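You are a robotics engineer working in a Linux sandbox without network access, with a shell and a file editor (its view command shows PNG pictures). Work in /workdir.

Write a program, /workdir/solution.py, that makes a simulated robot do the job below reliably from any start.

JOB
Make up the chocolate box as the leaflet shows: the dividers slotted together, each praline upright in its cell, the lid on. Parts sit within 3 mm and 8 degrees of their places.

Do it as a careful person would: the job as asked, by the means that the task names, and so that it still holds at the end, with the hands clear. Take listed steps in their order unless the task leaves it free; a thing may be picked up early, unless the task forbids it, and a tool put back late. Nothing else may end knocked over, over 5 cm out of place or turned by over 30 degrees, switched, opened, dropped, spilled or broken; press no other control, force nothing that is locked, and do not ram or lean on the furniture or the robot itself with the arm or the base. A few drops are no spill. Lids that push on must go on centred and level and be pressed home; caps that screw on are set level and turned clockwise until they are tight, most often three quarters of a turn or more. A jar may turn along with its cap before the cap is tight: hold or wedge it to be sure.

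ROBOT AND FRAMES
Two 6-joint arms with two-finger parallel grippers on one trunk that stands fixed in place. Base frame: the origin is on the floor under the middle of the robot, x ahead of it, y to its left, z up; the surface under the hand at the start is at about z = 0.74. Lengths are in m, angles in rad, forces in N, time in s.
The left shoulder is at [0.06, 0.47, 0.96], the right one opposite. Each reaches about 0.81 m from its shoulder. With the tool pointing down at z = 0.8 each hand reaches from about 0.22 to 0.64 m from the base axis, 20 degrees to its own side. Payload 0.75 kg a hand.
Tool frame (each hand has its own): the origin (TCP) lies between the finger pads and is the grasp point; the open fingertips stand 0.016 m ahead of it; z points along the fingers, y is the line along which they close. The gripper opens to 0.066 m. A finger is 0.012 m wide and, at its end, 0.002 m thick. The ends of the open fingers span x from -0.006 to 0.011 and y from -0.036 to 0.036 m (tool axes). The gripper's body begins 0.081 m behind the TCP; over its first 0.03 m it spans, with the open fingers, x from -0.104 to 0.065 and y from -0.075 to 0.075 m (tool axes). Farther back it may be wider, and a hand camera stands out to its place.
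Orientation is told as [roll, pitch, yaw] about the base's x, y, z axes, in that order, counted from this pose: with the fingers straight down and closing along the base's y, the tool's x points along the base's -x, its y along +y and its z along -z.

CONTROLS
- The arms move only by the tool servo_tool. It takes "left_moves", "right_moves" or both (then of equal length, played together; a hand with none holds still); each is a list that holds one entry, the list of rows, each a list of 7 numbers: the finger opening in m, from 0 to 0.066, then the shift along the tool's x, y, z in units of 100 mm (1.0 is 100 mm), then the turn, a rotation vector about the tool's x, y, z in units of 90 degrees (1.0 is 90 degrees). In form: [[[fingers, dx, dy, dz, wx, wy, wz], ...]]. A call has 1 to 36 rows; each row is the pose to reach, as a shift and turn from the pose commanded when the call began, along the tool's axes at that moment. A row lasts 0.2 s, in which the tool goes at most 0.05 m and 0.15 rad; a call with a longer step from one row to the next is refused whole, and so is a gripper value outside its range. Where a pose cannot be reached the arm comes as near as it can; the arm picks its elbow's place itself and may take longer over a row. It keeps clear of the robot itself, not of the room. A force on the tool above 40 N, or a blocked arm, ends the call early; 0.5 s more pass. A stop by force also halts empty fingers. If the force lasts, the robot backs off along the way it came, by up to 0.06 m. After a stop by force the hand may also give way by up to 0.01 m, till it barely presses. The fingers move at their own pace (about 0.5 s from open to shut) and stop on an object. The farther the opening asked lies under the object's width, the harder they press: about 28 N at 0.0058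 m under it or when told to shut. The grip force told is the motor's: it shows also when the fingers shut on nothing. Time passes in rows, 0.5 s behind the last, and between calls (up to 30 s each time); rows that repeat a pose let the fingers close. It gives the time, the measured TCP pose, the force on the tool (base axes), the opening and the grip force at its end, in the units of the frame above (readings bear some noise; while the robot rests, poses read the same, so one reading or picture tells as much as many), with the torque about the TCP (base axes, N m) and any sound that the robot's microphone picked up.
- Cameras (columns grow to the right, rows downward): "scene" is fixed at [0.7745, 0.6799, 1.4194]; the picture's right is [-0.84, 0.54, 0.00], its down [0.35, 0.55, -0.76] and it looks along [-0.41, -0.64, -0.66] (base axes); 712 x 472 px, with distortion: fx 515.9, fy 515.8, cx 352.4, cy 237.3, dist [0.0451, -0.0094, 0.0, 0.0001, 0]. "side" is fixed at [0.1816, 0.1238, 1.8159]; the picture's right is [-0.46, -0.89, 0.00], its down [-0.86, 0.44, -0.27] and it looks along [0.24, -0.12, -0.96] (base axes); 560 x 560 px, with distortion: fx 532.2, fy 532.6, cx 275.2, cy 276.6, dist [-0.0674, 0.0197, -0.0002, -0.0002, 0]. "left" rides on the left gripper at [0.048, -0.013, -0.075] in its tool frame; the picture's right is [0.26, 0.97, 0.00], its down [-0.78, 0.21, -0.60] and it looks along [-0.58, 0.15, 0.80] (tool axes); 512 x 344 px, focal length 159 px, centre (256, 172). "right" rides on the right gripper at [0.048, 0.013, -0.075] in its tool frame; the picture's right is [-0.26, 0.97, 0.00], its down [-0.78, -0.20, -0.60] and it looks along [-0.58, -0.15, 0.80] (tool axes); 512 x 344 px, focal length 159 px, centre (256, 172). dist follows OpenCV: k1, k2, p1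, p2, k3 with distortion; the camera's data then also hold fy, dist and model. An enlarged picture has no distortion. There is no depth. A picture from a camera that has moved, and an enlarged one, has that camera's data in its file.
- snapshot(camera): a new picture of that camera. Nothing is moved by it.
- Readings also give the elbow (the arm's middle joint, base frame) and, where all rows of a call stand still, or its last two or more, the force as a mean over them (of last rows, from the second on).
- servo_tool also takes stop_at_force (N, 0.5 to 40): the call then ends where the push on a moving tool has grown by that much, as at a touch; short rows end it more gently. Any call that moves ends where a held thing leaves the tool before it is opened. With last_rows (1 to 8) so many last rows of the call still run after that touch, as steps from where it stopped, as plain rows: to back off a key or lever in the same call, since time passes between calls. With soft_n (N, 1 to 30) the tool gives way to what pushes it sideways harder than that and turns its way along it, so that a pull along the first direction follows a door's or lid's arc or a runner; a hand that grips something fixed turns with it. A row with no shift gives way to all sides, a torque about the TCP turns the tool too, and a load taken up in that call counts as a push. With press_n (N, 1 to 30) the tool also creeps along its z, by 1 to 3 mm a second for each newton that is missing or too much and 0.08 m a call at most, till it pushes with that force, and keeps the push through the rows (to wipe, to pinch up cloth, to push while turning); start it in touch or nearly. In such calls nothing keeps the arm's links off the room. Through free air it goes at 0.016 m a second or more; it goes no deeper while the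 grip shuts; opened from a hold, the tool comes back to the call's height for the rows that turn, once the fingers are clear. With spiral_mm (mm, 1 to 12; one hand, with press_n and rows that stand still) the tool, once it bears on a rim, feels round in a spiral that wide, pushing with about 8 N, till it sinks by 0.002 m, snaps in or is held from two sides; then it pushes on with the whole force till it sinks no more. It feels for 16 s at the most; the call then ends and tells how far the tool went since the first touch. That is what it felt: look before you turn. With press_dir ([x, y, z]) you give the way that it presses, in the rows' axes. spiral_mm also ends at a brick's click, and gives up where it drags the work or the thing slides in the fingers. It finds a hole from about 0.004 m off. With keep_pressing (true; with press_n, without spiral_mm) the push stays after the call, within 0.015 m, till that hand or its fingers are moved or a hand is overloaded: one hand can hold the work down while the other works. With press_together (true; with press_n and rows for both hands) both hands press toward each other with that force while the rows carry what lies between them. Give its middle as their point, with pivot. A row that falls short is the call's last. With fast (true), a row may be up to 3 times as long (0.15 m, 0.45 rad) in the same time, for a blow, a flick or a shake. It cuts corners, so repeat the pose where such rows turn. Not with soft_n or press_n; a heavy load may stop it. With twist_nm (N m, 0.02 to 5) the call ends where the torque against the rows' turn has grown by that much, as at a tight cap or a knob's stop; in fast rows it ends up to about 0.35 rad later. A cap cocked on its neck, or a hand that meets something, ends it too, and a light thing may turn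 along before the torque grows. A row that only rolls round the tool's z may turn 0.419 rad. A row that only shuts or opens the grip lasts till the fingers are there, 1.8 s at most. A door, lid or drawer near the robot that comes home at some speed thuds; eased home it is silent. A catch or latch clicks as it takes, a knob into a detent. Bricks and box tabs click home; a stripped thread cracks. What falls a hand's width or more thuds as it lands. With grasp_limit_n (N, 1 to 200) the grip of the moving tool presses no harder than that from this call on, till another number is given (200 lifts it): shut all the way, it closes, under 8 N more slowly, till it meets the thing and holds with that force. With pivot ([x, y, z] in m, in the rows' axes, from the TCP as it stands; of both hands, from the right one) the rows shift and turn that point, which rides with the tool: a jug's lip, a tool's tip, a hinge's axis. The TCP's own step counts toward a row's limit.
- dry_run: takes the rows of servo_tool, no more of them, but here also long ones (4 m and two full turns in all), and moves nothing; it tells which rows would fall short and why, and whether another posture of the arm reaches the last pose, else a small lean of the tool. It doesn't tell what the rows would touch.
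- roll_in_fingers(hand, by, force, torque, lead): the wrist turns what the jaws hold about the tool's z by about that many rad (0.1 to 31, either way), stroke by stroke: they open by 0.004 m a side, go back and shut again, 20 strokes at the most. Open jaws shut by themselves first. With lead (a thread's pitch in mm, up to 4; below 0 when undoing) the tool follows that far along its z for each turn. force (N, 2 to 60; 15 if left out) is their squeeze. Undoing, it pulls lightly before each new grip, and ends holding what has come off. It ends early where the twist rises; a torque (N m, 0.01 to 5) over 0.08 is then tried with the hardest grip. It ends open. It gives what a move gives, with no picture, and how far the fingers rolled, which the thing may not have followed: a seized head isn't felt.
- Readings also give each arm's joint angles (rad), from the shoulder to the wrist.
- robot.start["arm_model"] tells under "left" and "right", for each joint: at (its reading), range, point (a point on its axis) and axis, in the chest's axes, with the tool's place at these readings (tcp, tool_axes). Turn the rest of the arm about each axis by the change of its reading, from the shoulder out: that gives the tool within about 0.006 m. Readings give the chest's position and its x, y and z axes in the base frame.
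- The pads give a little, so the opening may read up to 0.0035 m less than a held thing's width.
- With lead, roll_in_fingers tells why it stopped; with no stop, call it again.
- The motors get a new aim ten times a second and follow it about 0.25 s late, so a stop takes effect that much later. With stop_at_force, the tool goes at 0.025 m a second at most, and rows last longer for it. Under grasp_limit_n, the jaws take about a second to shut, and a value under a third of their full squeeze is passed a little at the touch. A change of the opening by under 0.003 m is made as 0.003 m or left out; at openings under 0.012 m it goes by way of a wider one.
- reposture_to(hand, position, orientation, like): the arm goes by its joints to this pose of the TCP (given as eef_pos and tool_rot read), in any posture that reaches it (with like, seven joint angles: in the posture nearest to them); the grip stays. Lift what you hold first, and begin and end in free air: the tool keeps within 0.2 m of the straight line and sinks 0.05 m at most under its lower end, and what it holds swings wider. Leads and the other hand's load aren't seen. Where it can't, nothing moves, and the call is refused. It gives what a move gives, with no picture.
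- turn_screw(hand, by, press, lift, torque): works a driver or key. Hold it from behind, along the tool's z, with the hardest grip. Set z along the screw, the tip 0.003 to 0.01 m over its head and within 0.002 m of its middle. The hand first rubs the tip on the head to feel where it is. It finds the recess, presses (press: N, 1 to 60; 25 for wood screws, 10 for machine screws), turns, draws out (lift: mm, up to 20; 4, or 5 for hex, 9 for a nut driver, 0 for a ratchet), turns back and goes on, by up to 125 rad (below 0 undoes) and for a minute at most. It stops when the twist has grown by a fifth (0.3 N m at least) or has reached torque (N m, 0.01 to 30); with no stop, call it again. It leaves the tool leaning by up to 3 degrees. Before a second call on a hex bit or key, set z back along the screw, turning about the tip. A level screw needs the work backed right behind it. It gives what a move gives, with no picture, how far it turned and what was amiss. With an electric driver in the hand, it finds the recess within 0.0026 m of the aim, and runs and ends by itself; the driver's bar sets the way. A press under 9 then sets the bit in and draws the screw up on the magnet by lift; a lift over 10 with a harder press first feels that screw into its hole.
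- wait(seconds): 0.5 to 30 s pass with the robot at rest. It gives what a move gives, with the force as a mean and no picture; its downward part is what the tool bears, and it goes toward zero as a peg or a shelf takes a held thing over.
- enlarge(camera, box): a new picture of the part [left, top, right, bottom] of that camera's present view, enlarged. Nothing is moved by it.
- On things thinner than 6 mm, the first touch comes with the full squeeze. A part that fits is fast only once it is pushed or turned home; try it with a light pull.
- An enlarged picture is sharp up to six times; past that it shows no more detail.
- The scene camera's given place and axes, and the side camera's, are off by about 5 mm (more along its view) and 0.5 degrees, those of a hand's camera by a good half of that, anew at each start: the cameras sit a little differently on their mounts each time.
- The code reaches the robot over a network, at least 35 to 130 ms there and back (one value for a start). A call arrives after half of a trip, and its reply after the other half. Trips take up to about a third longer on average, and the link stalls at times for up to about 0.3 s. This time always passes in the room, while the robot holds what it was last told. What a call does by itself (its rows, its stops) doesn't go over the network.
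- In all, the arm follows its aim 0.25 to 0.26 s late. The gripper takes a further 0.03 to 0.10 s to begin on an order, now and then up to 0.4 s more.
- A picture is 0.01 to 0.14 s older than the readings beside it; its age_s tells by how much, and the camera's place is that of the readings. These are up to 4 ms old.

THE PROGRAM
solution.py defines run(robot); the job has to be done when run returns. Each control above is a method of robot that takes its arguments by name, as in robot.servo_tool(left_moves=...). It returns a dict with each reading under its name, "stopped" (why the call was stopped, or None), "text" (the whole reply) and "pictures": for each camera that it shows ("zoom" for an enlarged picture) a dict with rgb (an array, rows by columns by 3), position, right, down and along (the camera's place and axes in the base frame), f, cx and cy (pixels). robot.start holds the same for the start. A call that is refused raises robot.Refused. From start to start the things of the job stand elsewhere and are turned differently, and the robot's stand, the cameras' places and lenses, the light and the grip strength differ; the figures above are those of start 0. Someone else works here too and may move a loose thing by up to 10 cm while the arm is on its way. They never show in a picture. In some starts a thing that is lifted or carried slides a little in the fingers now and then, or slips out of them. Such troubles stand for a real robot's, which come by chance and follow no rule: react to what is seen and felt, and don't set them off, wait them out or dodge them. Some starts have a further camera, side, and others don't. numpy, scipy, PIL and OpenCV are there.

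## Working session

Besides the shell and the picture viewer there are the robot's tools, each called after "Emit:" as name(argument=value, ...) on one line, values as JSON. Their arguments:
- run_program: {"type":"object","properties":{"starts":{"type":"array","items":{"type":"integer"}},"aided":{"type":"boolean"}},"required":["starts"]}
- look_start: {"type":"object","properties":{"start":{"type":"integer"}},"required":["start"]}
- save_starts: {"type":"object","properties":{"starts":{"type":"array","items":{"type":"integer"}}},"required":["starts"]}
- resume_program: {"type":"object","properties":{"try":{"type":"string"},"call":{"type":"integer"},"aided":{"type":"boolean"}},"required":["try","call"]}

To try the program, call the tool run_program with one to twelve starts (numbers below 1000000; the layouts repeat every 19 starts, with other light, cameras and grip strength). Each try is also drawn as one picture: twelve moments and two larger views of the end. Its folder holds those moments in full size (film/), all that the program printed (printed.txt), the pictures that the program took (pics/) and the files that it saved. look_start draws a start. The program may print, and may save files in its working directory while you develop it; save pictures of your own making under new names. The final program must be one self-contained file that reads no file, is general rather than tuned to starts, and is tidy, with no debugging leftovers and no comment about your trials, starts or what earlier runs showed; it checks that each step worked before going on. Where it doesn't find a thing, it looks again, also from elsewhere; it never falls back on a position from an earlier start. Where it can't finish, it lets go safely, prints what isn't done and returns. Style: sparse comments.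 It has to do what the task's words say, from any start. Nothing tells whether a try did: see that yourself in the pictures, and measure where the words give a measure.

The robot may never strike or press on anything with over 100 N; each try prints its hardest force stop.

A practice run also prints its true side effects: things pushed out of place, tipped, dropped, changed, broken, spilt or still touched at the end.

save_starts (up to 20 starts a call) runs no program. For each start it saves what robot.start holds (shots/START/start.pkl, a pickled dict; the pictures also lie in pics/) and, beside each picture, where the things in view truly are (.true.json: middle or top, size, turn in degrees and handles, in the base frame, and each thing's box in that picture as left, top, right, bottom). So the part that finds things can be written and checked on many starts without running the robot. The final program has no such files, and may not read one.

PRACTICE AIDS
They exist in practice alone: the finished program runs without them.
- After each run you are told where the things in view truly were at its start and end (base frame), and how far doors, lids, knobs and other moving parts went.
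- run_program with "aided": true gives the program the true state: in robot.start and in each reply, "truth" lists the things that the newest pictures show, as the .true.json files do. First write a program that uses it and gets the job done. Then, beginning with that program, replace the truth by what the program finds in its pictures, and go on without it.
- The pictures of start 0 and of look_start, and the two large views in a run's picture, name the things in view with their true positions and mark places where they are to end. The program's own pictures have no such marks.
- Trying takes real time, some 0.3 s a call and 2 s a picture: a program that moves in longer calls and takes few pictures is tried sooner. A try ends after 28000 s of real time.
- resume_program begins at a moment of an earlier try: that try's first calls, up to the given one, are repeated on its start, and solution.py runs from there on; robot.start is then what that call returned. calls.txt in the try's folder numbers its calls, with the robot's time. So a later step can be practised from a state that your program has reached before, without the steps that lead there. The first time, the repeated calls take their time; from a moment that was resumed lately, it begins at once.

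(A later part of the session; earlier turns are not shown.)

```bash
cd /workdir && grep -B6 -A8 "STOP" runs/016_start19/log.txt | cut -c1-200; echo; grep -B5 -A6 "STOP" runs/016_start31/log.txt | cut -c1-220; grep -A2 "^wall" runs/01[589]_start19/log.txt runs/015_start3[19]/log.txt| cut -c1-200
```

```text
spot <[310.  34. 740.] [ 0.  0. 90.]> 7.334
close left 76 <[460.   12.9 740.1] [ 0. -0. 68.]> 1.0 489
carry <[26.6 40.2 31.9] [-179.8    0.     9. ]> <[310.  34. 740.] [ 0.  0. 90.]> [0.   0.   0.02]
close left 77 <[460.2  13.1 740. ] [-0.1 -0.3 68. ]> 0.99 351
     trim 3 True [ 0.2 -0.9  1.  -0.1]
wall 0.002
STOP left stopped in row 5 (left hand): the held thing left the tool; the commanded pose is now the measured one [ 4.7 -6.4 -0.7]
close left 79 <[450.4  17.2 739.7] [ 0.1 -0.  68.3]> 1.0 485
carry <[26.6 40.2 31.9] [-179.8    0.     9. ]> <[310.  34. 740.] [ 0.  0. 90.]> [0.   0.   0.02]
close left 80 <[450.8  17.6 740. ] [-0.  -0.3 68.4]> 0.99 392
     trim 2 True [-0.6 -0.4  1.2  0.3]
wall 0.002
close left 82 <[309.9  32.3 739.6] [ 0.1 -0.1 89.4]> 0.99 420
close 83 <[561.5 283.2 746.3] [   0.     0.1 -102.2]> 0.8 350
close 84 <[561.8 283.3 746.3] [   0.4   -0.4 -102.2]> 0.76 328

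 CHECK 77 <[0.3 0.9 0.3] [ 0.1 -0.2  0.2]> 1.1
SHORT
close 107 <[432.2 317.6 746.2] [ -0.    0.  -90.5]> 0.83 192
close 108 <[432.1 317.7 746.3] [  0.   -0.1 -90.6]> 0.81 186
     trim 3 True [ 0.4  0.5  0.6 -0.4]
STOP left stopped in row 1 (left hand): the force on the tool passed its limit at 40 N (the readings are from after the stop); the commanded pose is now the measured one [-0.3 -0.5  1.3]
pinched 2.4 <[12.  -0.2 30.5] [ -0.7 179.7  -0.3]>
  watch left 109 <[357.   68.1 740.4] [ -0.    0.3 150.3]> 0.97 294
  watch right 110 <[355.8  69.4 740. ] [  0.1  -0.3 150.3]> 0.84 317
  fit: hand <[13.6  0.3 31.1] [   0.  -179.6    0.1]> place <[-4.5  2.  37.5] [-0.1  0.5 19.9]> 0.79 184 [ 1.8 -2.3  4.6]
     trim 2 True [ 0.9  0.9  0.6 -0.4]
  watch left 111 <[357.2  68.1 740.3] [  0.1   0.2 150.2]> 0.97 291
runs/015_start19/log.txt:wall 0.002
runs/015_start19/log.txt-close left 60 <[310.2  34.2 740.2] [-0.  -0.2 89.8]> 0.99 415
runs/015_start19/log.txt-close left 61 <[561.9 283.1 745.1] [  -0.     0.  -102.2]> 0.8 346
--
runs/018_start19/log.txt:wall 0.002
runs/018_start19/log.txt-close left 60 <[310.8  33.1 740. ] [-0.  -0.2 89.7]> 0.99 419
runs/018_start19/log.txt-close left 62 <[358.1 349.4 747.9] [-0.2 -0.1 77.9]> 0.92 431
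--
runs/019_start19/log.txt:wall 0.002
runs/019_start19/log.txt-close left 60 <[309.8  34.7 740. ] [-0.  -0.1 89.6]> 0.99 417
runs/019_start19/log.txt-close left 62 <[358.1 349.6 747.9] [-0.1 -0.2 77.9]> 0.91 414
--
runs/015_start31/log.txt:wall 0.001
runs/015_start31/log.txt-close left 60 <[358.5  68.6 739.9] [  0.1   0.2 150. ]> 1.0 389
runs/015_start31/log.txt-close left 61 <[567.7 365.5 745.2] [ -0.    0.1 -90.6]> 0.78 340
--
runs/015_start39/log.txt:wall 0.002
runs/015_start39/log.txt-close left 60 <[352.3  49.2 740.9] [-0.1  0.2 90. ]> 1.0 440
runs/015_start39/log.txt-close left 61 <[612.5 268.  746.5] [ -0.1   0.1 -90.3]> 0.76 332
```

```bash
cd /workdir && grep -A12 "STOP left None" runs/019_start21/log.txt | cut -c1-300 | head -20; grep -h LANDED runs/016*/log.txt | cut -c1-60 | awk '{$1="";$2="";print}' | tr '\n' ';'; grep -h "release" runs/016*/log.txt | awk '{print $2}' | tr '\n' ' '; tail -5 runs/019_start21/calls.txt; grep -h -i "out of reach" runs/01[0-7]*/log.txt | cut -c1-400 | head -3
```

```text
STOP left None [ 3.9 -6.7 -0.2] t: 235.6
left_eef_pos: [0.3372, 0.0013, 0.7898]
left_tool_rot: [0.005, -0.051, -1.529]
left_wrist_force: [3.9, -6.7, -0.2]
left_mean force: [3.69, -6.35, 0.79]
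left_ft_torque: [0.19, 0.19, 0.0]
left_finger_gap: 0.0338
left_grip_force: 0.1
left_joint angles: [1.03, 0.84, 0.0, 1.166, 0.021, 1.089, -0.
Traceback (most recent call last):
  File "solution.py", line 1868, in run
    arm.grip(0.034); log('open',tr(robot.snapshot(camera='scene'))); arm.line(arm.pose+UP*.04,step=.01); arm.opening=WIDE
    ~~~~~~~~^^^^^^^
209 233.0 s snapshot
210 233.8 s servo_tool
211 235.6 s servo_tool
212 237.3 s servo_tool
    raise Trouble("a place is out of reach")
<run_path>.Trouble: a place is out of reach
   TEXT ["right hand out of reach, approached as far as the arm can: row 2 (row 2: the arm would meet the robot's body; short by 0.009 m and 0.0 rad)", "right joints allow a turn about the tool's z of: [0.349, -0.698]"] ['stopped', 'text', 't', 'right hand out of reach, approached as far as the arm can', "right joints allow a turn about the tool's z of", 'truth', 'pictures']
```

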